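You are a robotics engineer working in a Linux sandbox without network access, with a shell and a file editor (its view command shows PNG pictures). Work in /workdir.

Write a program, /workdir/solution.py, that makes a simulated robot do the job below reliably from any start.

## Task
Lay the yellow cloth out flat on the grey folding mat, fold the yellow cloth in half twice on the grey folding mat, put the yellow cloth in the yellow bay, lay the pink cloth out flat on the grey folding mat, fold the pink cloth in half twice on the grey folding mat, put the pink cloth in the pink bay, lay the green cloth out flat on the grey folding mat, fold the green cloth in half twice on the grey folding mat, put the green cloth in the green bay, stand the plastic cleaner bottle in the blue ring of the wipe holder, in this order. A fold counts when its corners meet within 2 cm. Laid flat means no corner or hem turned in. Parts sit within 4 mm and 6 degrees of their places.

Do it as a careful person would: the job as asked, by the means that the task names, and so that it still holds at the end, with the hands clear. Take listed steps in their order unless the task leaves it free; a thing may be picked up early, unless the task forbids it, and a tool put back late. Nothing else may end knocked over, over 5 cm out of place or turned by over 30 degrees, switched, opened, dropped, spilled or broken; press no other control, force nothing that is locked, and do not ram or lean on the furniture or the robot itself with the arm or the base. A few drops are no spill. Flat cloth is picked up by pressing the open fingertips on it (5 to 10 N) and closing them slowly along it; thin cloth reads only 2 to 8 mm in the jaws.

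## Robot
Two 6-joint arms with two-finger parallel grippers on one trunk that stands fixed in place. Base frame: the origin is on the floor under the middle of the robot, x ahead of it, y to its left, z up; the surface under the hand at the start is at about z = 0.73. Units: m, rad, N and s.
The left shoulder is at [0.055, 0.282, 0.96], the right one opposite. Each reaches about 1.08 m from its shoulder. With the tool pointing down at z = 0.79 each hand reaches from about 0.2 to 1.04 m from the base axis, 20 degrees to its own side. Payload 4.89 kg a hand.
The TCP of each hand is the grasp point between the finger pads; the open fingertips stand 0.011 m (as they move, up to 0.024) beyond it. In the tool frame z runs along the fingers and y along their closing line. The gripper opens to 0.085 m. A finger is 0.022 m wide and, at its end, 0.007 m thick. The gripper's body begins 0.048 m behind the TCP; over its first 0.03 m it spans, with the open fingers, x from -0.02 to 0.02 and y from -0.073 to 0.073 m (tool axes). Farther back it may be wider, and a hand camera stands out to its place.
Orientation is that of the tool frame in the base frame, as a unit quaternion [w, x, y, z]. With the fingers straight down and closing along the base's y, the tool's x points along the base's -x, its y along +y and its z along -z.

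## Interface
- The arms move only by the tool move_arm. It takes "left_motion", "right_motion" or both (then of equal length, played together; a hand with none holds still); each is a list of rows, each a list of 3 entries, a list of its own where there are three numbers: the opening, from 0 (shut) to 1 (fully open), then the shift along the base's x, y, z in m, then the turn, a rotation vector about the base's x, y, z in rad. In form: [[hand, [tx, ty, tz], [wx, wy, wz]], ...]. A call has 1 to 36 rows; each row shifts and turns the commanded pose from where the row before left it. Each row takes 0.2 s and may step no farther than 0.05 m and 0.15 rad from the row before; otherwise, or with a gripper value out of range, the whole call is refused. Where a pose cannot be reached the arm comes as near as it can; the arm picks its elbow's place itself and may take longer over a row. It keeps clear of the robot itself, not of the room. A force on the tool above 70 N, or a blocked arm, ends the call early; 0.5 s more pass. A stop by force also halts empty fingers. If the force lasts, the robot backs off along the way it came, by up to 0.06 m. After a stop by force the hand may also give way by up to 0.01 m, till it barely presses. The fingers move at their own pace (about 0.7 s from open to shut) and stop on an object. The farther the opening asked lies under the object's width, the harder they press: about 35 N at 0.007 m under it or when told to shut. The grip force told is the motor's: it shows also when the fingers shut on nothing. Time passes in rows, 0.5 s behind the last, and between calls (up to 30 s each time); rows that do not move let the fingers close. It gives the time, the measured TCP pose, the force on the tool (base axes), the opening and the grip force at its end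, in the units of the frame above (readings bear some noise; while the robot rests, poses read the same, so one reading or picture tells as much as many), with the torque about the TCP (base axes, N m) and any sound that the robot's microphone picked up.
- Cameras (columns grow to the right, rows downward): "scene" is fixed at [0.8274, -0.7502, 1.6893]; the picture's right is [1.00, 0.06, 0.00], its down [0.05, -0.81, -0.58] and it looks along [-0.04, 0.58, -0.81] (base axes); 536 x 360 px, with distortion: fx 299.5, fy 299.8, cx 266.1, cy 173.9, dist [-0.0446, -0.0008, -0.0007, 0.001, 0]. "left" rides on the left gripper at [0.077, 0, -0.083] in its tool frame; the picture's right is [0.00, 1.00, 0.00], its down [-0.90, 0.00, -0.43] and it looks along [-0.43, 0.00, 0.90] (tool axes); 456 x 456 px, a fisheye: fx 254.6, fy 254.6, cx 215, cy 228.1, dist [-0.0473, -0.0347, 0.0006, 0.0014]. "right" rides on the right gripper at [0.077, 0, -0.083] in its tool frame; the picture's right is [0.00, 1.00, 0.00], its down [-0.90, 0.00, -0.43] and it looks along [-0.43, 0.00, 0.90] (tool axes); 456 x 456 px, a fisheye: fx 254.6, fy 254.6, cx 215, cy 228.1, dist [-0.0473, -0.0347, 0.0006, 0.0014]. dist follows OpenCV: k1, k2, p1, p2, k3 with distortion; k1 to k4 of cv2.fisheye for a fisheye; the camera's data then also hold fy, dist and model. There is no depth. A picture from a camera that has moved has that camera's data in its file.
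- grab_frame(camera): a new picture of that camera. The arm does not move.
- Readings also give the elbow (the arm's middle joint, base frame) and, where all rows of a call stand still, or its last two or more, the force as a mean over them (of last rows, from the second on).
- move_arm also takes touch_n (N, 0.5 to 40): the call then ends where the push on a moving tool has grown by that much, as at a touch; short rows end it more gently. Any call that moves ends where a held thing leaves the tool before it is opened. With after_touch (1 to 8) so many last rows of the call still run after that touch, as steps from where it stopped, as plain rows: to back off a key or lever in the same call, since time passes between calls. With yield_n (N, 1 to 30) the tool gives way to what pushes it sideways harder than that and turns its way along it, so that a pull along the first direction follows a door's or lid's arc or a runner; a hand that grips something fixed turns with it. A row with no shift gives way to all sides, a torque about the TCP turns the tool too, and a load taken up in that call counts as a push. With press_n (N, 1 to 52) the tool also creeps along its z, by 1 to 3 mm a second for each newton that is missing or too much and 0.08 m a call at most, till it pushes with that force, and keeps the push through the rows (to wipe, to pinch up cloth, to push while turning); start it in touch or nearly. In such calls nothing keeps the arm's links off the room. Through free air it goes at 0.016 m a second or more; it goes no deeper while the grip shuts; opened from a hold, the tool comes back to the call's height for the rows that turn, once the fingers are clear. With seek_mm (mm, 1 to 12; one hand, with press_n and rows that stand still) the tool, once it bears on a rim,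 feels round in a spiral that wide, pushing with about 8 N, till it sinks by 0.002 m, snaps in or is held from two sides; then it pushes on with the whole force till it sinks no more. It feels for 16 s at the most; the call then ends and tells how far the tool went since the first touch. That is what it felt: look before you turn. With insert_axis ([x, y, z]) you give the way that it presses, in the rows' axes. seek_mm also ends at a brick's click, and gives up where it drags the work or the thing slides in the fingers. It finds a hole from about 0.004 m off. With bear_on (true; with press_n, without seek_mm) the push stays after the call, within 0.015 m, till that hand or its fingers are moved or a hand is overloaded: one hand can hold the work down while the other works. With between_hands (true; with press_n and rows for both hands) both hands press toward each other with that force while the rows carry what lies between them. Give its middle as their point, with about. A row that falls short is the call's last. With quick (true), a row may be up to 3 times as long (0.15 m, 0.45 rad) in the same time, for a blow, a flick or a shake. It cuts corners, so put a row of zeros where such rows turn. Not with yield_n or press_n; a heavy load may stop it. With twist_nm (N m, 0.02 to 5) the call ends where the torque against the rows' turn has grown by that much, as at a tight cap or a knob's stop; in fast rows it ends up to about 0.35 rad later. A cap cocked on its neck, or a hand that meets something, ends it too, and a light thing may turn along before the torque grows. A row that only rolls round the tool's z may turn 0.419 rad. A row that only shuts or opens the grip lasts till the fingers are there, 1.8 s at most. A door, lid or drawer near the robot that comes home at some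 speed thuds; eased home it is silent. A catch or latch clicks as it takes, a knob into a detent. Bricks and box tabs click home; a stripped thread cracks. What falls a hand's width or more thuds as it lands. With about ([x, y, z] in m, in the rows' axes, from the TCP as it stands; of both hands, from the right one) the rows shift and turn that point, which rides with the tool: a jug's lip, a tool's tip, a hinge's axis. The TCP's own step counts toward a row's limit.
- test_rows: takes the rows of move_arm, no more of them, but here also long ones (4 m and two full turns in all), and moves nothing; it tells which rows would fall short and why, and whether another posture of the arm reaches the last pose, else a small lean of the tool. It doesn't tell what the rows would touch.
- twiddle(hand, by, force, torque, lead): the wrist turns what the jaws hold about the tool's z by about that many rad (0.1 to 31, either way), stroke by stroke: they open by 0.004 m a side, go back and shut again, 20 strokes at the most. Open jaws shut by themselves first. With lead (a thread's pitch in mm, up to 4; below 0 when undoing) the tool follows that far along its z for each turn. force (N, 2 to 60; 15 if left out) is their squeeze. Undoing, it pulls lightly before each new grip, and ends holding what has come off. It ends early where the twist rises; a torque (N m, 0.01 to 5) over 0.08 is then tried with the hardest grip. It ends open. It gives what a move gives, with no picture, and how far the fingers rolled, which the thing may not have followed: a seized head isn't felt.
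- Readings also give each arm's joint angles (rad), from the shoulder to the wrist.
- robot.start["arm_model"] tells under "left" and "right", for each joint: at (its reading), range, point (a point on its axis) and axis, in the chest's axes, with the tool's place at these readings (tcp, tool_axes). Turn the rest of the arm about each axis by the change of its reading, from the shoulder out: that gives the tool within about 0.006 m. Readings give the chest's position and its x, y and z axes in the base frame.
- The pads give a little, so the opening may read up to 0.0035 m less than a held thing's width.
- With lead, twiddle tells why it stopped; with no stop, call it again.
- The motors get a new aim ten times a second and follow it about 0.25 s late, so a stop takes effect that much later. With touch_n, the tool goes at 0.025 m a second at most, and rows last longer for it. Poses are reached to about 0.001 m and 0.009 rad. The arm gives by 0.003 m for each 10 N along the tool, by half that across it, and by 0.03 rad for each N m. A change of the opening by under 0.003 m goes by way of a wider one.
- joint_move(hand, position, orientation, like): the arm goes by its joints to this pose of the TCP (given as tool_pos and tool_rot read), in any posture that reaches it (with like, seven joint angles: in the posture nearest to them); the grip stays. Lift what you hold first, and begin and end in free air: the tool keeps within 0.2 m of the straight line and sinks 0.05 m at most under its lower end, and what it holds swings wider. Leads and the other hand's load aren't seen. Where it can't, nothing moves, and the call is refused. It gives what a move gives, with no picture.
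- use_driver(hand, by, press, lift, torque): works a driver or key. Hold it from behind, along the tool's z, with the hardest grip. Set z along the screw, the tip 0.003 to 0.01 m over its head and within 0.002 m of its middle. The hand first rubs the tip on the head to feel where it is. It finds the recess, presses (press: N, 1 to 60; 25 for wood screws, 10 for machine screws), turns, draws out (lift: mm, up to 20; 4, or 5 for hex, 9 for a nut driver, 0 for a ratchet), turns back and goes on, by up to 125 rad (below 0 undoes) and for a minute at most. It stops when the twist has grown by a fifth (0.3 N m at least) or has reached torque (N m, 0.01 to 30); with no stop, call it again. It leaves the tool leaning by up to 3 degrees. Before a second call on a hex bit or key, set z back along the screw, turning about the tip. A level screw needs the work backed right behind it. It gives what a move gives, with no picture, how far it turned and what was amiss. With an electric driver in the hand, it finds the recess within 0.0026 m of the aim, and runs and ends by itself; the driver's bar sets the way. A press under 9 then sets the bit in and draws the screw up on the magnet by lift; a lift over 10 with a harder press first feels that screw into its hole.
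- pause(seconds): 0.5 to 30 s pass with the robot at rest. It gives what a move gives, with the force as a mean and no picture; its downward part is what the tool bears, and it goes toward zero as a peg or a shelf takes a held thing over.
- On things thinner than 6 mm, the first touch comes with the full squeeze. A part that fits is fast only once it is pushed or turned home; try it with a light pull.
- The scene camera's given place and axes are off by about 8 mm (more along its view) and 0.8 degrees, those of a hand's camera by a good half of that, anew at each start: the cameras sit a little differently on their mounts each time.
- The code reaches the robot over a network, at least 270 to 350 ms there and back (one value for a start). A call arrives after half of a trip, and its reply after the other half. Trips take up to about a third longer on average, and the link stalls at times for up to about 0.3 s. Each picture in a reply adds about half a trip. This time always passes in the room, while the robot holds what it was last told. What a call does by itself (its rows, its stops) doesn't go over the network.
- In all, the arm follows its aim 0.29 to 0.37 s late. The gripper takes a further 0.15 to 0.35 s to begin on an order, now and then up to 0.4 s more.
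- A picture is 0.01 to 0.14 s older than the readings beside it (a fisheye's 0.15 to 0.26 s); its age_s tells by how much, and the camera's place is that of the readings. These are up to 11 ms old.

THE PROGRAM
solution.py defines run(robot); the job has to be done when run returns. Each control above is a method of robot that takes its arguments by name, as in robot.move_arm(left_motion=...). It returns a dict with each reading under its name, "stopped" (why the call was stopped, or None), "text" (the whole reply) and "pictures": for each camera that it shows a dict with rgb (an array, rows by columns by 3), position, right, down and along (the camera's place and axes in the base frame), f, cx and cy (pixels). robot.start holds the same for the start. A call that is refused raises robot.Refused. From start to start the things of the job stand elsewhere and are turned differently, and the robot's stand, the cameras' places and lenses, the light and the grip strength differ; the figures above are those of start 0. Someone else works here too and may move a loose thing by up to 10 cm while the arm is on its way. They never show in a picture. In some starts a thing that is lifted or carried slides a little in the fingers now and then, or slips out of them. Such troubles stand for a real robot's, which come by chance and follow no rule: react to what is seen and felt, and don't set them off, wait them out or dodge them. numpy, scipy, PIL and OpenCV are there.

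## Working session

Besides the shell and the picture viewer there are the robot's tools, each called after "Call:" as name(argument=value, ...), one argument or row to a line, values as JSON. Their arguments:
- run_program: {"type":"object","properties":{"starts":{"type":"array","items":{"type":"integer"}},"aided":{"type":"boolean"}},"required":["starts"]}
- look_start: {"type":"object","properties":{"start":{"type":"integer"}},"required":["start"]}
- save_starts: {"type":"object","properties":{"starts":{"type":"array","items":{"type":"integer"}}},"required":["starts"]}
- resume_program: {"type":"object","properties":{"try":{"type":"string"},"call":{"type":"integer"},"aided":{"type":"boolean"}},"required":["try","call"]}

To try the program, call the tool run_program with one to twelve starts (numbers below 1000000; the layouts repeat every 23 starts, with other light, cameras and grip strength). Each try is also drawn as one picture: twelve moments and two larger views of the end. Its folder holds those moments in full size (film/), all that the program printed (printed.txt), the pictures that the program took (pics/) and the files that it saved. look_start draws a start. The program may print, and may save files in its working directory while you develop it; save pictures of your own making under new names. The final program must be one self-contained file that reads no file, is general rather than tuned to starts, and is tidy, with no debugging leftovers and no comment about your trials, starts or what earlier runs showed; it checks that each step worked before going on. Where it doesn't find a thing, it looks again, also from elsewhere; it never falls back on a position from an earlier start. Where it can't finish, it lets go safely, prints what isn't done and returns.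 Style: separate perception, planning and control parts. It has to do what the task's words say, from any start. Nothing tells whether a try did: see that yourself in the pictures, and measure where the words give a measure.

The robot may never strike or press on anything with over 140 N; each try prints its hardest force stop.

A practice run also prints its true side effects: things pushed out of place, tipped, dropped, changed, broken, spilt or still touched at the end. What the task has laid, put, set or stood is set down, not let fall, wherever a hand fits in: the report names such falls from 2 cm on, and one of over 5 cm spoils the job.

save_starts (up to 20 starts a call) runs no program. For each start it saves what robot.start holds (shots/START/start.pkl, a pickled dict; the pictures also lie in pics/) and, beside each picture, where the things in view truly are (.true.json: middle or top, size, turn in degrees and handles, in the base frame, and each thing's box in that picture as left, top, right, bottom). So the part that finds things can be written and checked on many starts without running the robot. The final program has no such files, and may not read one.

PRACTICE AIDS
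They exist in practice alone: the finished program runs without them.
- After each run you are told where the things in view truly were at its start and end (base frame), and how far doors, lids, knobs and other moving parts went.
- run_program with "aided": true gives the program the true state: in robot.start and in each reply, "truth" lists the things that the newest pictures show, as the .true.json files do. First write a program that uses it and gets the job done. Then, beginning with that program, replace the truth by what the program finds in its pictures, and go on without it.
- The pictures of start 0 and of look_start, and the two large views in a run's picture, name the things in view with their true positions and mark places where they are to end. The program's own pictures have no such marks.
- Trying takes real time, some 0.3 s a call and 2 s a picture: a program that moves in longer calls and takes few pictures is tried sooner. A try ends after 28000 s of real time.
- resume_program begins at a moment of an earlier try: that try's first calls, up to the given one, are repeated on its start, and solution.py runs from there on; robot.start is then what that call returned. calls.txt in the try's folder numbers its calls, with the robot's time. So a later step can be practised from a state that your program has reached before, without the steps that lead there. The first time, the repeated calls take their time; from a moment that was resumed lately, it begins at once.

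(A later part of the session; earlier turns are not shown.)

```bash
cd /workdir && cat src/1_common.py src/3_planning.py
```

```text
"""Flattens three cloths, folds each twice, puts each in its bay and stands the bottle in its ring.

Three parts follow the shared helpers: perception (pictures to things on the table), planning
(things to grips and paths) and control (paths to robot calls, with a check after each step).
"""
from contextlib import suppress
from dataclasses import dataclass, field, replace
from itertools import combinations, product

import cv2
import numpy as np
from scipy.optimize import least_squares
from scipy.spatial.transform import Rotation
import time, pickle  #DBG
LOGF = []  #DBG
def log(*a):  #DBG
    if not LOGF: LOGF.append(open('log.txt', 'w'))  #DBG
    print(*[np.round(x, 4).tolist() if isinstance(x, np.ndarray) else round(float(x), 4) if isinstance(x, (float, np.floating)) else x for x in a], file=LOGF[0], flush=True)  #DBG
OPT = {}  #DBG

HANDS = ("left", "right")
SIDE = {"left": 1.0, "right": -1.0}
OTHER = {"left": "right", "right": "left"}
CLOTHS = ("yellow", "pink", "green")
UP = np.array([0.0, 0.0, 1.0])

TABLE_Z = 0.73
TABLE_MIDDLE, TABLE_HALF = np.array([0.9, -0.07]), np.array([0.33, 0.6])     # the part that is searched
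MAT_Z = TABLE_Z + 0.003
HOLDER_FLOOR_Z = TABLE_Z + 0.005
HOLDER_WALL = 0.013         # its thickness
BAY_FRAME = 0.015
BOTTLE_WIDTH = 0.05
CAP_HEIGHT = 0.122          # of the cap's middle over the bottle's foot
CLOTH_SIDE = 0.256
CLOTH_THICKNESS = 0.0012


def norm(v):
    return np.linalg.norm(v, axis=-1)


def unit(v):
    v = np.asarray(v, float)
    return v / np.maximum(norm(v), 1e-12)[..., None]


def heading(angle):
    return np.array([np.cos(angle), np.sin(angle)])


def bearing(v):
    return np.arctan2(v[..., 1], v[..., 0])


def wrap(angle, period=2 * np.pi):
    return (angle + period / 2) % period - period / 2


def perp(v):
    return np.array([-v[1], v[0]])


def turned(v, angle):
    return np.cos(angle) * v + np.sin(angle) * perp(v)


def cross(a, b):
    return a[..., 0] * b[..., 1] - a[..., 1] * b[..., 0]


def at(xy, z):
    return np.array([xy[0], xy[1], z])


def bell(x, width):
    return np.exp(-(x / width) ** 2)


@dataclass
class Square:
    """A square lying level at height z."""
    centre: np.ndarray
    yaw: float
    side: float
    z: float

    def point(self, ahead, left=0.0):
        return self.centre + ahead * heading(self.yaw) + left * perp(heading(self.yaw))

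    def normals(self):
        return np.array([heading(self.yaw + k * np.pi / 2) for k in range(4)])

    def outside(self, xy):
        """How far points lie outside the square; below zero inside it."""
        return ((np.asarray(xy) - self.centre) @ self.normals().T).max(-1) - self.side / 2




# ======================================================================================
# Planning
# ======================================================================================

OPEN = 0.085
PRESS_FORCE = 9.0           # of the fingertips on the cloth, to pinch or to slide it
PARTING_FORCE = 5.0         # to draw a pleat flat
STROKE_FORCE = 3.5          # to smooth it
PINCH_GAP = 0.038           # fingers that start closer together often slide over the cloth
SHOULDER = {hand: np.array([0.06, 0.42 * SIDE[hand], 0.96]) for hand in HANDS}
UPPER_ARM, FOREARM, WRIST_OFFSET, WRIST_LINK, TOOL_LENGTH = 0.425, 0.392, 0.134, 0.1, 0.242
YAW_RANGE = 2.6             # how far a hand may be turned from its arm's heading
SHELF = np.array([0.775, 0.5])      # the arms stay out of the room beyond this x and y
BOTTLE_GRIP = 0.078         # how far over its foot the bottle is held
LEVEL = np.zeros(2)

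# Balls that cover a hand with its camera: x, y, z in the tool frame, and the radius.
HAND_BALLS = np.array([[0, 0.018, 0, 0.02], [0, -0.018, 0, 0.02], [0, 0.048, -0.055, 0.025],
                       [0, -0.048, -0.055, 0.025], [0, 0, -0.1, 0.048], [0, 0, -0.16, 0.048],
                       [0.072, 0, -0.1, 0.038], [-0.04, 0, -0.125, 0.038], [0, 0, -0.26, 0.062]])


def tip_length(gap):
    """How far the fingertips stand beyond the TCP."""
    return 0.024 - 0.013 * (gap / OPEN) ** 2.5


def lean_matrix(lean):
    return cv2.Rodrigues(np.array([lean[1], -lean[0], 0.0]))[0]


@dataclass
class Pose:
    """A hand pointing down, turned by yaw, its fingers then swung toward lean by |lean| rad.

    The fingers close across heading(yaw); the camera sits behind them, seen along that heading.
    """
    pos: np.ndarray
    yaw: float
    gap: float
    lean: np.ndarray

    @classmethod
    def measured(cls, position, quaternion, gap, near_yaw):
        axes = Rotation.from_quat(np.roll(quaternion, -1)).as_matrix()
        lean = unit(axes[:2, 2]) * np.arccos(np.clip(-axes[2, 2], -1, 1))
        yaw = bearing(-lean_matrix(lean).T @ axes[:, 0])
        return cls(np.array(position, float), near_yaw + wrap(yaw - near_yaw), gap, lean)

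    @property
    def axes(self):
        c, s = heading(self.yaw)
        return lean_matrix(self.lean) @ np.array([[-c, -s, 0], [-s, c, 0], [0, 0, -1]])

    @property
    def axis(self):
        return -lean_matrix(self.lean)[:, 2]

    @property
    def tip(self):
        return self.pos + tip_length(self.gap) * self.axis

    def moved(self, shift=0.0, gap=None):
        return replace(self, pos=self.pos + shift, gap=self.gap if gap is None else gap)

    def toward(self, goal, share):
        return Pose(self.pos + share * (goal.pos - self.pos), self.yaw + share * (goal.yaw - self.yaw),
                    goal.gap, self.lean + share * (goal.lean - self.lean))


def finger_dip(pose):
    """How far the lowest corner of a leaning hand's fingertips lies under their middle."""
    return 0.011 * abs(pose.axes[2, 0]) + (pose.gap / 2 + 0.007) * abs(pose.axes[2, 1])


def arm_heading(hand, point):
    out = point[:2] - SHOULDER[hand][:2]
    return bearing(out) + SIDE[hand] * np.arcsin(WRIST_OFFSET / max(norm(out), 0.14))


def wrist_points(hand, pose):
    """The three wrist joints, from the hand back to the forearm."""
    axis = pose.axis
    flange = pose.pos - TOOL_LENGTH * axis
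    x, y = perp(heading(arm_heading(hand, flange)))
    middle = flange - WRIST_LINK * unit([-axis[2] * y, axis[2] * x, axis[0] * y - axis[1] * x])
    return flange, middle, middle + SIDE[hand] * WRIST_OFFSET * np.array([x, y, 0])


def spare_reach(hand, pose):
    return UPPER_ARM + FOREARM - norm(wrist_points(hand, pose)[2] - SHOULDER[hand])


def arm_balls(hand, pose):
    """Balls that cover a hand, its wrist and its forearm."""
    flange, middle, wrist = wrist_points(hand, pose)
    span, back = norm(SHOULDER[hand] - wrist), unit(SHOULDER[hand] - wrist)
    cosine = min((FOREARM ** 2 + span ** 2 - UPPER_ARM ** 2) / (2 * FOREARM * span), 1)
    forearm = cosine * back + np.sqrt(1 - cosine ** 2) * unit(UP - back[2] * back)
    links = [flange, middle, (middle + wrist) / 2, wrist] + [wrist + s * forearm for s in (0.08, 0.16, 0.24)]
    return (np.vstack([pose.pos + HAND_BALLS[:, :3] @ pose.axes.T, links]),
            np.r_[HAND_BALLS[:, 3], np.full(len(links), 0.062)])


def reaching(hand, tip, yaw, gap, lean=LEVEL, way=None, spare=0.012):
    """The pose with the fingertips at tip, leaned further (toward way) as far as the reach needs."""
    way = heading(arm_heading(hand, tip)) if way is None else way
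    for extra in np.arange(0, 1.0, 0.03):
        pose = Pose(tip, yaw, gap, lean + extra * way)
        pose = pose.moved(-tip_length(gap) * pose.axis)
        if spare_reach(hand, pose) >= spare:
            break
    return pose


def awkwardness(poses):
    """How far the hands are turned from where their cameras point away from each other."""
    return sum(abs(pose.yaw + 0.6 * SIDE[hand]) for hand, pose in poses.items())


def steps(poses, stages, stride=0.045):
    """Both hands' poses, row by row, through the stages; a stage maps hands to their next poses."""
    for stage in stages:
        goal = {**poses, **stage}
        count = int(np.ceil(max(max(norm(goal[h].pos - poses[h].pos) / stride, 1,
                                    (abs(goal[h].yaw - poses[h].yaw) + norm(goal[h].lean - poses[h].lean)) / 0.145)
                                for h in HANDS)))
        for i in range(1, count + 1):
            yield {hand: poses[hand].toward(goal[hand], i / count) for hand in HANDS}
        poses = goal


def lay_track(hang, brush, last=0.003):
    """The fingertips' distance from their end and their height while they lay hanging cloth down.

    The track starts flat enough for the surface to brush the hem backward.
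    """
    return [(hang + brush, hang + 0.02), (hang + brush - 0.07, hang - 0.03), (0.025, last + 0.017), (0.0, last)]


def dragging(track, drag):
    """The same track with a low stretch at its end, which draws the bottom layer straight."""
    return [(back + drag, height) for back, height in track] + track[-1:]


@dataclass
class Grip:
    """A pinch. Its directions are those at pick-up; they turn with the hand."""
    xy: np.ndarray          # where the fingertips come down, midway between them
    ridge: np.ndarray       # along the pleat that they raise
    facing: np.ndarray      # what has to point forward when the cloth is laid
    inward: np.ndarray      # the step to a second try
    gap: float = PINCH_GAP
    parting: list = ()              # the shifts and openings that draw the pleat flat on letting go
    lean: np.ndarray = field(default_factory=LEVEL.copy)
    drift: np.ndarray = None        # the hand's shift while the fingers shut
    peel: np.ndarray = None         # to take two loose layers, the top one is slid this far and back
    least: float = 0.0013           # the opening reads at least this much when all the layers are held
    most: float = OPEN              # and at most this much
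    firm: bool = False              # whether no layer may creep in the fingers


@dataclass
class Handling:
    """One go at a cloth. Approach, lift and lay are lists of stages."""
    grips: dict
    approach: list
    lift: list
    lay: list
    parting: list           # step by step, each hand with its shift and opening as it lets go
    way: np.ndarray         # in which the cloth is laid
    stretch: float = 0.0    # how far two hands may part to pull the cloth taut before they lay it
    crease: np.ndarray = None       # the side on which a folded cloth's last crease will lie
    loose: np.ndarray = None        # the direction in which its four corners will lie


@dataclass
class Slide:
    """Both hands press on the cloth and one or both slide along the table, which leaves no pleat."""
    grips: dict
    approach: list
    goal: dict
    force: float
    after: "Progress"


@dataclass
class Progress:
    """What is known of a cloth beyond what the pictures show."""
    folds: int = None               # as last seen; None while it is neither flat nor neatly folded
    crease: np.ndarray = None       # the side on which the last fold has left its crease
    loose: np.ndarray = None        # the direction in which that fold has left the four corners
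    held: list = field(default_factory=list)        # the points by which it was last laid
    missed: list = field(default_factory=list)      # where pinches have failed since
    stroked: list = field(default_factory=list)     # where it has been smoothed since
    towed: bool = False


class Planner:
    """Finds poses and paths that the arms can reach without meeting each other, the bottle or the shelf."""

    def __init__(self):
        self.mat = None
        self.brink = None
        self.bays = {}
        self.cap = None
        self.random = np.random.default_rng(0)

    # ------------------------------------------------------------ free motion

    def clear(self, poses):
        balls = {hand: arm_balls(hand, pose) for hand, pose in poses.items()}
        for hand, (points, radii) in balls.items():
            pose = poses[hand]
            if spare_reach(hand, pose) < 0.002 or abs(pose.yaw - arm_heading(hand, pose.pos)) > YAW_RANGE:
                return False
            if (norm(np.maximum(SHELF - points[:, :2], 0)) < radii + 0.005).any():
                return False
            if self.cap is not None:
                over = np.maximum(points[:, 2] - self.cap[2], 0)
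                if (np.hypot(norm(points[:, :2] - self.cap[:2]), over) < radii + 0.035).any():
                    return False
        if len(balls) < 2:
            return True
        (a, a_radii), (b, b_radii) = balls.values()
        return (norm(a[:, None] - b) - a_radii[:, None] - b_radii).min() > 0.012

    def passable(self, poses, stages):
        return all(self.clear(row) for row in list(steps(poses, stages))[:0:-2])

    def park(self, hand):
        return reaching(hand, np.array([0.6, 0.42 * SIDE[hand] - 0.04, TABLE_Z + 0.27]), 0.0, OPEN)

    def route(self, poses, goal):
        """Stages through free air to the goal, or None."""
        parked = {hand: self.park(hand) for hand in HANDS}
        for via in ([], *([{hand: pose}] for hand, pose in goal.items()), [parked]):
            if self.passable(poses, via + [{**poses, **goal}]):
                return via + [{**poses, **goal}]
        return None

    def lookout(self, hand, xy, yaw=0.0, height=0.235):
        """A pose over a spot, drawn back toward the robot as far as it takes to be clear."""
        for back in np.arange(0, 0.3, 0.03):
            pose = reaching(hand, at(xy, TABLE_Z + height) - [back, 0, 0], yaw, OPEN)
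            if self.clear({hand: pose}):
                break
        return pose

    def watch(self):
        """Both hands over the mat, where their cameras see all of it."""
        return {hand: self.lookout(hand, self.mat.centre + [0.01, 0.11 * SIDE[hand]]) for hand in HANDS}

    def calibration_poses(self):
        return [{hand: self.lookout(hand, self.mat.centre + [-0.06, apart * SIDE[hand]], yaw * SIDE[hand], height)
                 for hand in HANDS} for apart, yaw, height in ((0.16, 0.9, 0.26), (0.13, -0.9, 0.19))]

    def viewpoints(self, xy, hand=None):
        """A hand and two goals from which its camera sees a spot, with the other hand away."""
        hand = hand or ("left" if xy[1] > self.mat.centre[1] else "right")
        middle = np.clip(xy, [0.6, -0.6], [0.92, SHELF[1] - 0.2])
        return hand, [{hand: self.lookout(hand, middle + [0, side * SIDE[hand]]), OTHER[hand]: self.park(OTHER[hand])}
                      for side in (0.07, -0.07)]

    # ------------------------------------------------------------ pinching and laying

    def inland(self, xy):
        """How far points lie from the table's front edge."""
        return (xy - self.mat.centre) @ heading(self.mat.yaw) + self.brink

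    def off_holder(self, xy):
        """How far points lie outside the nearest bay; below zero in one."""
        return np.min([bay.outside(xy) for bay in self.bays.values()], axis=0)

    def floor(self, grip):
        """The height of the surface under a grip, or None where a finger would meet a wall or miss the table."""
        reach = grip.gap / 2 + 0.007
< truncated lines 378-569 >
...und:
                log('chosen', option.kind + '%.2f' % option.score, {h: (np.round(g.xy, 3).tolist(), round(float(bearing(g.ridge)), 2)) for h, g in found.grips.items()})  #DBG
                return found
        return None

    # ------------------------------------------------------------ folding and putting away

    def first_fold(self, poses, cloth):
        """Both hands lift the cloth by its middle line and lay it down doubled, turned to suit the next fold."""
        quad = cloth.quad
        sides = {hand: np.argmax(SIDE[hand] * quad.normals @ perp(heading(self.mat.yaw))) for hand in HANDS}
        along = unit(quad.middles[sides["left"]] - quad.middles[sides["right"]])
        for slant, side in ((1.02, 1), (0.9, 1), (0.7, -1), (-0.9, 1), (-0.9, -1)):
            facing, way = -side * perp(along), side * heading(self.mat.yaw + slant)
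            grips = {hand: Grip(quad.middles[k] - 0.014 * SIDE[hand] * along - 0.002 * facing, along, facing,
                                -0.008 * SIDE[hand] * along, firm=True) for hand, k in sides.items()}
            found = self.carry(poses, grips, self.mat.point(-0.005) + 0.045 * way, way, lay_track(0.11, 0.06, 0.005))
            if found:
                log('chosen', 'F1', {h: (np.round(g.xy, 3).tolist(), round(float(bearing(g.ridge)), 2)) for h, g in found.grips.items()})  #DBG
                return replace(found, crease=way, loose=-way)
        return None

    def second_fold(self, poses, cloth, crease):
        """Both hands lift the doubled cloth by its middle line; its crease lies toward crease.

        They lean apart, so that the outer corners of the fingertips pinch right at the cloth's edges.
        """
        quad = cloth.quad
        first = np.argmax(quad.normals @ crease)
        along = unit(quad.middles[first] - quad.middles[first - 2])
        ends = [(cloth.border_point(quad.middles[first]) - 0.005 * along, along, {}),
                (cloth.border_point(quad.middles[first - 2]) + 0.004 * along, -along,
                 {"peel": 0.022 * along, "least": 0.0027})]
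        ends.sort(key=lambda end: -end[0][1])
        for lean, side, slant in product((0.3, 0.45), (-1, 1), (0.0, 0.4, -0.4)):
            way = side * heading(self.mat.yaw + slant)
            facing = perp(along) * np.sign(perp(along) @ way)
            grips = {hand: Grip(xy - 0.011 * np.cos(lean) * out, out, facing, -0.002 * out, lean=-lean * out, firm=True, **more)
                     for hand, (xy, out, more) in zip(HANDS, ends)}
            found = self.carry(poses, grips, self.mat.point(-0.02) + 0.06 * way, way, dragging(lay_track(0.11, 0.06, 0.004), 0.028), tilt=0.6)
            if found:
                log('chosen', 'F2', {h: (np.round(g.xy, 3).tolist(), round(float(bearing(g.ridge)), 2)) for h, g in found.grips.items()})  #DBG
                return replace(found, crease=way, loose=unit(-way - perp(way) * np.sign(perp(facing) @ along)))
        return None

    def fold_over(self, poses, cloth, loose):
        """Both hands take one end of the doubled cloth and lay it on the other; its hems lie toward loose.

        The hands stand close, so they lean apart; the one at the crease leans most, as its layers can't part.
        """
        quad, bite = cloth.quad, OPT.get('bite', 0.034)
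        hem = np.argmax(quad.normals @ loose)
        ends = sorted(((hem + 1) % 4, hem - 1), key=lambda k: quad.middles[k] @ heading(self.mat.yaw))
        for leans, near in product(((0.0, 0.45), (0.06, 0.45), (0.12, 0.45), (0.25, 0.45)), ends):
            out, way = quad.normals[near], quad.normals[near - 2]
            across = perp(out) * np.sign(perp(out) @ loose)
            corners = quad.corners[[near, near - 3]]
            grips = []
            for side, lean, inset in zip((across, -across), leans, (0.012, 0.016)):
                corner = corners[np.argmax(corners @ side)]
                grips.append(edge_grip(cloth.outermost(corner - inset * side, out), out, bite, 2, -out, -lean * side))
            grips.sort(key=lambda grip: -grip.xy[1])
            aside = (grips[0].xy + grips[1].xy - 2 * quad.middles[near]) @ across / 2
            end = quad.middles[near - 2] + aside * across + (OPT.get('over', 0.003) - bite) * way
            span = CLOTH_SIDE - 2 * bite
            track = [(span - 0.014, 0.014), (span / 2 + 0.008, OPT.get('arc', 0.44) * span), (0.015, 0.019), (0.0, 0.007)]
            found = self.carry(poses, dict(zip(HANDS, grips)), end, way, track, tilt=OPT.get('tilt', 0.0))
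            if found:
                log('chosen', 'FO', {h: (np.round(g.xy, 3).tolist(), round(float(bearing(g.ridge)), 2)) for h, g in found.grips.items()}, leans, end, way)  #DBG
                return replace(found, crease=-way, loose=unit(way + across))
        return None

    def stow(self, poses, cloth, progress, bay):
        """One hand lifts the folded cloth by its four corners, which keeps them together, and lays it in its bay."""
        quad, bite, half = cloth.quad, 0.046, CLOTH_SIDE / np.sqrt(8)
        k = np.argmax(quad.corners @ progress.loose)
        out = unit(quad.normals[k] + quad.normals[k - 1])
        grip = replace(edge_grip(cloth.outermost(quad.corners[k], out), out, bite, 4, out), most=0.0056)
        hang = 2 * half - bite
        track = [(hang + 0.014, hang + 0.055), (hang + 0.014, hang + 0.008), (hang - 0.03, hang - 0.025), (0.02, 0.02), (0.0, 0.005)]
        for way in sorted((turned(normal, np.pi / 4) for normal in bay.normals()), key=lambda way: -way @ out):
            found = self.carry(poses, {"right": grip}, bay.centre + (half - bite + 0.004) * way, way, track, bay.z)
            if found:
                log('chosen', 'ST', {h: (np.round(g.xy, 3).tolist(), round(float(bearing(g.ridge)), 2)) for h, g in found.grips.items()})  #DBG
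                return replace(found, crease=turned(progress.crease, bearing(way) - bearing(out)), loose=way)
        return None

    def next_go(self, poses, cloth, progress, bay):
        if progress.folds is None:
            return self.flatten(poses, cloth, progress)
        if progress.folds == 0:
            return self.first_fold(poses, cloth)
        if progress.folds == 1:
            return (not progress.missed and self.fold_over(poses, cloth, progress.loose)) or self.second_fold(poses, cloth, progress.crease)
        return self.stow(poses, cloth, progress, bay)

    # ------------------------------------------------------------ the bottle

    def bottle_pose(self, foot, gap, lean):
        """The right hand round the body of an upright bottle whose foot is at this point."""
        yaw = arm_heading("right", foot) + 0.03
        return Pose(foot + BOTTLE_GRIP * UP, yaw, gap, lean * heading(yaw))

    def bottle_track(self, foot, ring):
        """Where the bottle's foot goes on its way over the ring: low round the holder, if that way is free."""
        ahead, over = heading(self.mat.yaw), at(ring.centre, ring.top + 0.018)
        beyond = max(bay.centre @ ahead + bay.side / 2 for bay in self.bays.values()) + HOLDER_WALL + BOTTLE_WIDTH / 2 + 0.014
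        beside = ring.centre + 0.06 * unit(foot[:2] - ring.centre)
        low = [foot[:2], foot[:2] + max(beyond - foot[:2] @ ahead, 0) * ahead, beside + (beyond - beside @ ahead) * ahead]
        line = np.vstack([np.linspace(a, b, 12) for a, b in zip(low, low[1:])])
        if self.off_holder(line).min() < HOLDER_WALL + BOTTLE_WIDTH / 2 + 0.003:
            low = low[:1]
        return [at(xy, foot[2] + 0.008) for xy in low] + [at(low[-1], over[2]), over]

    def bottle_lean(self, foot):
        """The least lean with which the right hand reaches the bottle and can lift it, or None."""
        for lean in np.arange(0.75, 1.2, 0.025):
            if all(spare_reach("right", self.bottle_pose(foot + rise * UP, OPEN, lean)) > 0.003 for rise in (0, 0.04)):
                return lean
        return None


@dataclass
class Option:
    """A way to take hold of a cloth: one grip to trail it by, or two to spread it by."""
    score: float
    grips: list
    span: float = 0.0       # up to which two hands may part
    square: bool = False    # whether the cloth will hang from two neighbouring corners at its full width
    kind: str = ''  #DBG


def stroking(stroke):
    """Letting go of a pleat while the fingers slide this far."""
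    return [(LEVEL, 0.012), (0.4 * stroke, PINCH_GAP + 0.004), (stroke, PINCH_GAP + 0.004)]


def corner_grip(tip, facing):
    """A pleat along the line that halves a corner."""
    out = tip.outward
    return Grip(tip.xy - 0.021 * out, out, facing, -0.009 * out, parting=stroking(0.014 * out))


def hem_grip(xy, out, facing):
    """A pleat across a hem, just inside it."""
    return Grip(xy - 0.011 * out, out, facing, -0.008 * out, parting=stroking(0.008 * out))


def peg_grip(xy, front, aside):
    """A pleat along the front hem, right at its end: the cloth then hangs at its full width, as if pegged out."""
    return Grip(xy - (PINCH_GAP / 2 + 0.012) * front - 0.011 * aside, aside, front, -0.005 * (front + aside),
                parting=stroking(0.045 * front + 0.003 * aside))


def edge_grip(xy, out, bite, layers, facing, lean=LEVEL):
    """A flat hold on all the layers at an edge, which leaves no pleat.

    One finger keeps them still; the other, set lower, comes over the mat, and the edge rides up it.
    """
    gap = bite + 0.007
    slope = (layers * CLOTH_THICKNESS + 0.0003) / (gap + 0.007)
    return Grip(xy + (gap / 2 - bite) * out, perp(out), facing, -0.003 * out, gap, lean=lean - slope * out,
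                drift=-gap / 2 * out, least=0.0008 * layers + 0.0002, firm=True)


def corner_beliefs(cloth, held):
    """Each tip with the belief (0..1) that it is one of the cloth's four corners."""
    def hung(points):
        """How far points lie from the line between the held ones."""
        line = np.linspace(held[0], held[-1], 20)
        return norm(points[..., None, :] - line).min(-1)

    for tip in cloth.tips:
        pleated = 0.45 * bell(tip.angle - 0.8, 0.35) * min(tip.straight / 0.025, 1)
        # Only a corner gets this far from the rest of the cloth, and a corner hangs lowest.
        far_out = 0.7 * np.clip((norm(cloth.outline - tip.xy).max() / CLOTH_SIDE - 1.1) / 0.15, 0, 1)
        lowest = 0.45 * bell(hung(cloth.outline).max() - hung(tip.xy), 0.012) if held else 0.0
        belief = 1 - (1 - max(tip.cornerness, pleated, 0.04)) * (1 - max(far_out, lowest) * (tip.angle < 2.1))
        yield belief * (1.0 if cloth.room(tip.xy - 0.02 * tip.outward) > 0.04 else 0.1), tip


def front_of(cloth, a, b):
    """Across the line between two points, away from the cloth's middle."""
    normal = perp(unit(a - b))
    return normal * (1 if normal @ (a - cloth.centre) > 0 else -1)


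def pair_option(cloth, a, b, belief):
    """Spreading the cloth by two tips, taken for the ends of one hem."""
    distance, along, front = norm(a.xy - b.xy), unit(a.xy - b.xy), front_of(cloth, a.xy, b.xy)
    border = cloth.border(a.xy, b.xy)
    bulge = (cloth.outline[border] - a.xy) @ front
    score = (belief * (0.25 + 0.75 * bell(max(bulge.max(), 0), 0.03)) * (0.4 + 0.6 * bell(distance - CLOTH_SIDE, 0.04))
             * (0.6 + 0.4 * np.mean(cloth.shade[border] < 0.12)))
    grips, pegs = [], 0
    for tip, aside in ((a, along), (b, -along)):
        hem, flank = sorted(tip.legs, key=lambda leg: leg @ aside)
        if abs(tip.angle - np.pi / 2) < 0.35 and tip.straight > 0.02 and hem @ aside < -0.5 and flank @ front < 0:
            own_front = unit(-flank + np.sign(perp(hem) @ -flank) * perp(hem))
            grips.append(peg_grip(tip.xy, own_front, perp(own_front) * np.sign(perp(own_front) @ -hem)))
            pegs += 1
        else:
            grips.append(corner_grip(tip, turned(tip.outward, np.pi / 4 * np.sign(cross(aside, front)))))
    taut = distance > 0.98 * CLOTH_SIDE and np.abs(bulge).max() < 0.006
    deep = ((a.xy - cloth.outline) @ front).max() > 0.62 * CLOTH_SIDE
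    return Option(score, grips, 0.0 if taut else 1.36 * CLOTH_SIDE, pegs == 2 and deep and cloth.area > 0.6 * CLOTH_SIDE ** 2,
                  kind='P%d_' % pegs,  #DBG
                  )


def kite_options(cloth, head, tail, belief):
    """Spreading a drawn-out cloth by one end and by a hem near the other, which lets a free corner hang lowest."""
    for way in (1, -1):
        run = cloth.run(tail, way)
        length = norm(run[-1] - run[0])
        if length > 0.045:
            i = max(min(len(run) - 24, 150), 35)
            out = -way * perp(unit(run[min(i + 9, len(run) - 1)] - run[i - 9]))
            along = unit(head.xy - run[i])
            front = perp(along) * np.sign(perp(along) @ out)
            yield Option(0.5 * belief * (0.4 + 0.6 * bell(tail.angle - np.pi / 2, 0.4)) * min(0.3 + length / 0.14, 1.2),
                         [corner_grip(head, front), hem_grip(run[i], out, front)], 1.36 * CLOTH_SIDE,
                         kind='K',  #DBG
                         )


def flattening_options(cloth, held, loose):
    cover = cloth.area / CLOTH_SIDE ** 2
    crumpled = np.clip((0.7 - cover) / 0.2, 0.1, 1)
    corners = list(corner_beliefs(cloth, held))
    if loose is not None and cover < 0.62 and cloth.quad.stray < 0.03:
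        # The ends of a crease look like corners, but aren't.
        corners = [(belief if unit(tip.xy - cloth.centre) @ loose > 0.25 else 0.02 * belief, tip) for belief, tip in corners]
    for belief, tip in corners:
        again = any(norm(tip.xy - xy) < 0.05 for xy in held)
        yield Option((0.02 + 0.13 * belief) * crumpled * (0.3 if again else 1), [corner_grip(tip, -tip.outward)],
                     kind='T',  #DBG
                     )
    for angle in (0.0, np.pi / 2, 0.8, -0.8):
        yield Option(0.002, [Grip(cloth.centre, heading(angle), heading(angle), 0.01 * heading(angle))],
                     kind='C',  #DBG
                     )
    for (belief_a, a), (belief_b, b) in combinations(corners, 2):
        distance, belief = norm(a.xy - b.xy) / CLOTH_SIDE, np.sqrt(belief_a * belief_b)
        if 0.72 < distance < 1.1:
            fresh = sum(all(norm(tip.xy - xy) > 0.06 for xy in held) for tip in (a, b))
            yield pair_option(cloth, a, b, belief * (0.6 + cover) * (0.3, 0.75, 1.0)[fresh])
        elif distance > 1.12:
            yield from kite_options(cloth, a, b, belief * crumpled)
            yield from kite_options(cloth, b, a, belief * crumpled)
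        # Held by a corner and by any far point, the cloth lets a neighbour of that corner hang lowest.
        if distance > 0.55 and not all(any(norm(tip.xy - xy) < 0.05 for xy in held) for tip in (a, b)):
            front = front_of(cloth, a.xy, b.xy)
            yield Option((0.17 * max(belief_a, belief_b) + 0.1 * belief) * min(distance + 0.1, 1) * crumpled,
                         [corner_grip(a, front), corner_grip(b, front)], 1.36 * CLOTH_SIDE,
                         kind='S',  #DBG
                         )
```

```bash
cd /workdir && sed -n 275,475p src/3_planning.py
```

```text
        return np.min([bay.outside(xy) for bay in self.bays.values()], axis=0)

    def floor(self, grip):
        """The height of the surface under a grip, or None where a finger would meet a wall or miss the table."""
        reach = grip.gap / 2 + 0.007
        points = np.array([grip.xy + a * 0.011 * grip.ridge + b * reach * perp(grip.ridge)
                           for a in (-1, 1) for b in np.linspace(-1, 1, 5)])
        outside = self.off_holder(points)
        if outside.min() > HOLDER_WALL + 0.004 and self.inland(points).min() > 0:
            return self.mat.z
        return HOLDER_FLOOR_Z if outside.max() < -0.003 else None

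    def pinch_poses(self, hand, grip):
        """The poses just over the cloth in which a hand can make this grip."""
        ahead, z = arm_heading(hand, grip.xy), self.floor(grip)
        for yaw in ahead + wrap(bearing(grip.ridge) + np.array([0, np.pi]) - ahead) if z else ():
            way = heading(ahead + wrap(yaw - ahead, np.pi))
            pose = reaching(hand, at(grip.xy, z + 0.003), yaw, grip.gap, grip.lean, way, spare=0.006)
            if norm(pose.lean - grip.lean) < 0.45 and self.clear({hand: pose}):
                yield pose.moved(finger_dip(pose) * UP)

    def choices(self, grips):
        """All the ways to pose the hands for these grips, the easiest first."""
        poses = product(*(self.pinch_poses(*item) for item in grips.items()))
        return sorted((dict(zip(grips, choice)) for choice in poses), key=awkwardness)

    def approach(self, poses, pinches):
        over = {hand: reaching(hand, pose.tip + 0.07 * UP, pose.yaw, pose.gap, pose.lean) for hand, pose in pinches.items()}
        stages = self.route(poses, {**{hand: self.park(hand) for hand in HANDS}, **over})
        return stages and stages + [{hand: pose.moved(0.01 * UP) for hand, pose in pinches.items()}, pinches]

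    def carry(self, poses, grips, end, way, track, z=None, tilt=0.0, stretch=0.0):
        """The go that lifts the cloth at these grips and lays it toward way along a track, or None.

        The point midway between the hands ends at end, and the hands then lean ahead by tilt.
        """
        z = self.mat.z if z is None else z
        middle = np.mean([grip.xy for grip in grips.values()], axis=0)
        over_holder = self.off_holder([middle, end]).min() < 0
        facing = sum(grip.facing for grip in grips.values())
        if len(grips) == 2:
            normal = perp(grips["left"].xy - middle)
            facing = normal * np.sign(normal @ facing)
        turn = wrap(bearing(way) - bearing(facing))
        spins = {hand: turn + wrap(bearing(way) - bearing(grip.facing) - turn) for hand, grip in grips.items()}

        def held(pinches, point, share=1.0, lean=LEVEL):
            stage = {}
            for hand, grip in grips.items():
                pose = reaching(hand, point + at(turned(grip.xy - middle, share * turn), 0),
                                pinches[hand].yaw + share * spins[hand], 0.0, turned(grip.lean, share * turn) + lean)
                stage[hand] = pose.moved(finger_dip(pose) * UP)
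            return stage

        for pinches in self.choices(grips):
            points = [at(end - back * way, z + height) for back, height in track]
            lay = [held(pinches, point, lean=-way * tilt * (1 - back / track[0][0])) for point, (back, _) in zip(points, track)]
            if not (self.clear(pinches) and all(self.clear(stage) for stage in lay)):
                continue
            raised = at(middle, points[0][2] if over_holder else min(z + 0.13, points[0][2]))
            shares = (0.0, 0.35, 0.7) if abs(turn) > 0.4 else (0.0,)
            lift = [held(pinches, raised + share * (points[0] - raised), share) for share in shares] + lay[:1]
            approach = self.approach(poses, pinches)
            if approach and self.passable(approach[-3], approach[-2:] + lift + lay[1:]):
                parting = zip(*([(hand, turned(shift, spins[hand]), gap) for shift, gap in grip.parting]
                                for hand, grip in grips.items()))
                return Handling(grips, approach, lift, lay[1:], list(parting), way, stretch)
        return None

    def slide(self, poses, grips, goals, turn, force, after):
        """The go that presses the fingertips on the cloth at these grips and slides them to the goals, or None."""
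        for presses in self.choices(grips):
            goal = {hand: reaching(hand, at(xy, presses[hand].tip[2]), presses[hand].yaw + turn, presses[hand].gap, spare=0.006)
                    for hand, xy in goals.items()}
            approach = self.clear(presses) and self.clear({**presses, **goal}) and self.approach(poses, presses)
            if approach:
                return Slide(grips, approach, goal, force, after)
        return None

    # ------------------------------------------------------------ laying flat

    def lanes(self):
        """The end and the direction of each line along which a cloth can be drawn out over the mat."""
        for slant, side in product((0.65, -0.65, 0.0), (1, -1)):
            way = side * heading(self.mat.yaw + np.pi / 2 + slant)
            middle = self.mat.point(-0.025, 0.005) if slant else self.mat.point(-0.05, 0.06)
            yield middle + 0.155 * way, way

    def trail(self, poses, grip, cloth):
        """One hand lifts the cloth and draws it out in a line, so that its corners show."""
        def cost(hand, end, way):
            crowded = min(cloth.room(end - back * way) for back in (0, 0.1, 0.2, 0.3, 0.36)) < 0.07
            far = max(norm(xy - SHOULDER[hand][:2]) for xy in (grip.xy, end, end - 0.37 * way))
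            return abs(wrap(bearing(way) - bearing(grip.facing))) / 2 + 5 * norm(end - 0.37 * way - grip.xy) + 5 * crowded + 8 * far

        for hand, (end, way) in sorted(product(HANDS, self.lanes()), key=lambda choice: cost(choice[0], *choice[1])):
            found = self.carry(poses, {hand: grip}, end, way, lay_track(0.32, 0.05, 0.01))
            if found:
                return found
        return None

    def spread(self, poses, option):
        """Two hands lift the cloth, pull it taut and lay it over the mat.

        A cloth that hangs square is draped: it is let go beyond the table's edge, where the pleats fall open.
        """
        ahead = heading(self.mat.yaw)
        plans = []
        for pair in (option.grips, option.grips[::-1]):
            line = pair[0].xy - pair[1].xy
            turn = abs(wrap(bearing(line) - self.mat.yaw - np.pi / 2))
            side = np.sign(cross(pair[0].facing + pair[1].facing, line))
            if turn < 1.95:
                plans.append((turn + side * option.square, pair, side))
        for _, pair, side in sorted(plans, key=lambda plan: plan[0]):
            width = norm(pair[0].xy - pair[1].xy)
            aside, stretch = max(width - CLOTH_SIDE, 0) / 2, max(option.span - width, 0)
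            if option.square:
                grips = [replace(grip, facing=-side * grip.facing, parting=()) for grip in pair]
                end = self.mat.point(-self.brink - (0.01 if side < 0 else 0.022), aside)
                found = self.carry(poses, dict(zip(HANDS, grips)), end, -ahead, lay_track(0.21, 0.05), tilt=0.4, stretch=stretch)
                option.kind += 'D' if side < 0 else 'V'  #DBG
            else:
                end = self.mat.point(0.07 * side - 0.012, aside)
                found = self.carry(poses, dict(zip(HANDS, pair)), end, side * ahead, lay_track(0.22, 0.045, 0.007), stretch=stretch)
            if found:
                return found
        return None

    def tow(self, poses, cloth):
        """Both hands slide a spread cloth by its far corners until it lies in the middle of the mat."""
        ahead, left = self.mat.normals()[:2]
        tips = [tip for tip in cloth.tips if self.inland(tip.xy) > 0.1]
        ends = [max(tips, key=lambda tip: tip.xy @ (ahead + SIDE[hand] * left), default=None) for hand in HANDS]
        if ends[0] is ends[1] or abs(norm(ends[0].xy - ends[1].xy) / CLOTH_SIDE - 1) > 0.12:
            return None
        along, width = unit(ends[0].xy - ends[1].xy), max(norm(ends[0].xy - ends[1].xy), CLOTH_SIDE) + 0.002
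        gap, turn = 0.012, wrap(bearing(left) - bearing(along))
        back, inset = max(0.011, *(0.006 + 1.4 * norm(cloth.border_point(tip.xy) - tip.xy) for tip in ends)), 0.012
        grips = {hand: Grip(tip.xy + back * perp(along) - inset * SIDE[hand] * along, perp(along), ahead, LEVEL, gap)
                 for hand, tip in zip(HANDS, ends)}
        goals = {hand: self.mat.point(CLOTH_SIDE / 2 - 0.012 - back, SIDE[hand] * (width / 2 - inset)) for hand in HANDS}
        found = self.slide(poses, grips, goals, turn, PRESS_FORCE,
                           Progress(held=[goal - CLOTH_SIDE * ahead for goal in goals.values()], towed=True))
        if found: log('chosen', 'TOW', {h: (np.round(g.xy, 3).tolist(), round(float(bearing(g.ridge)), 2)) for h, g in grips.items()})  #DBG
        return found

    def smooth(self, poses, cloth, progress):
        """One hand holds a nearly flat cloth down while the other strokes its worst corner or hem outward.

        The stroke runs along the weave, which doesn't stretch. It can't undo what lies tucked under the far hem.
        """
        depth, xy, normals = find_flaw(cloth)
        ahead = heading(self.mat.yaw)
        tried = any(norm(xy - before) < 0.04 for before in progress.stroked)
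        if tried or depth > 0.04 or min(normal @ ahead for normal in normals) > 0.7:
            return None
        after = replace(progress, stroked=progress.stroked + [xy])
        out, *aside = sorted(normals, key=lambda normal: abs(normal @ ahead))
        end = xy - 0.011 * sum(aside)
        stroke = Grip(end - ((1.4 if aside else 2) * depth + 0.016) * out, perp(out), out, LEVEL, 0.0)
        for lean, hand in product((0.0, 0.15, 0.3, 0.45), sorted(HANDS, key=lambda hand: -SIDE[hand] * out[1])):
            hold = Grip(end - 0.225 * out - 0.006 * sum(aside), out, out, LEVEL, 0.012, lean=lean * out)
            found = self.slide(poses, {hand: stroke, OTHER[hand]: hold}, {hand: end + 0.008 * out}, 0.0, STROKE_FORCE, after)
            if found:
                log('chosen', 'RUB%.0f' % (1000 * depth), {h: (np.round(g.xy, 3).tolist(), round(float(bearing(g.ridge)), 2)) for h, g in found.grips.items()})  #DBG
                return found
        return None

    def stretched(self, lay, top, taut):
        """The stages of a lay for hands that have parted from top to taut; it shifts clear of the holder."""
        apart = unit(top["left"].tip - top["right"].tip)
        before, after = ((poses["left"].tip - poses["right"].tip) @ apart for poses in (top, taut))
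        gained = max(after - before - 0.004, 0)
        aside = (max(before + gained, CLOTH_SIDE) - max(before, CLOTH_SIDE)) / 2
        log('STRETCH', after, gained)  #DBG
        return [{hand: reaching(hand, pose.tip + (SIDE[hand] * gained / 2 + aside) * apart, pose.yaw, pose.gap, pose.lean)
                 for hand, pose in stage.items()} for stage in lay]

    def flatten(self, poses, cloth, progress):
        """The most promising next go at a cloth that does not lie flat on the mat."""
        def rank(option):
            misses = sum(norm(grip.xy - xy) < 0.012 for grip in option.grips for xy in progress.missed)
            return option.score * 0.3 ** misses * np.exp(0.15 * self.random.standard_normal())

        draped = self.inland(cloth.outline).min() < 0.005 and cloth.area > 0.55 * CLOTH_SIDE ** 2
        found = self.tow(poses, cloth) if (draped or is_flat(cloth)) and not progress.towed else None
        if not found and cloth.area > 0.88 * CLOTH_SIDE ** 2 and self.mat.outside(cloth.outline).max() < 0.003:
            found = self.smooth(poses, cloth, progress)
        if found:
            return found
        cloth.tips = [tip for tip in cloth.tips if self.inland(tip.xy) > 0.012]
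        options = sorted(flattening_options(cloth, progress.held, progress.loose), key=rank, reverse=True)
        log('options', [(o.kind, round(float(o.score), 2)) for o in options[:6]])  #DBG
        for option in options:
            found = self.spread(poses, option) if len(option.grips) == 2 else self.trail(poses, option.grips[0], cloth)
            if found:
                log('chosen', option.kind + '%.2f' % option.score, {h: (np.round(g.xy, 3).tolist(), round(float(bearing(g.ridge)), 2)) for h, g in found.grips.items()})  #DBG
                return found
        return None
```

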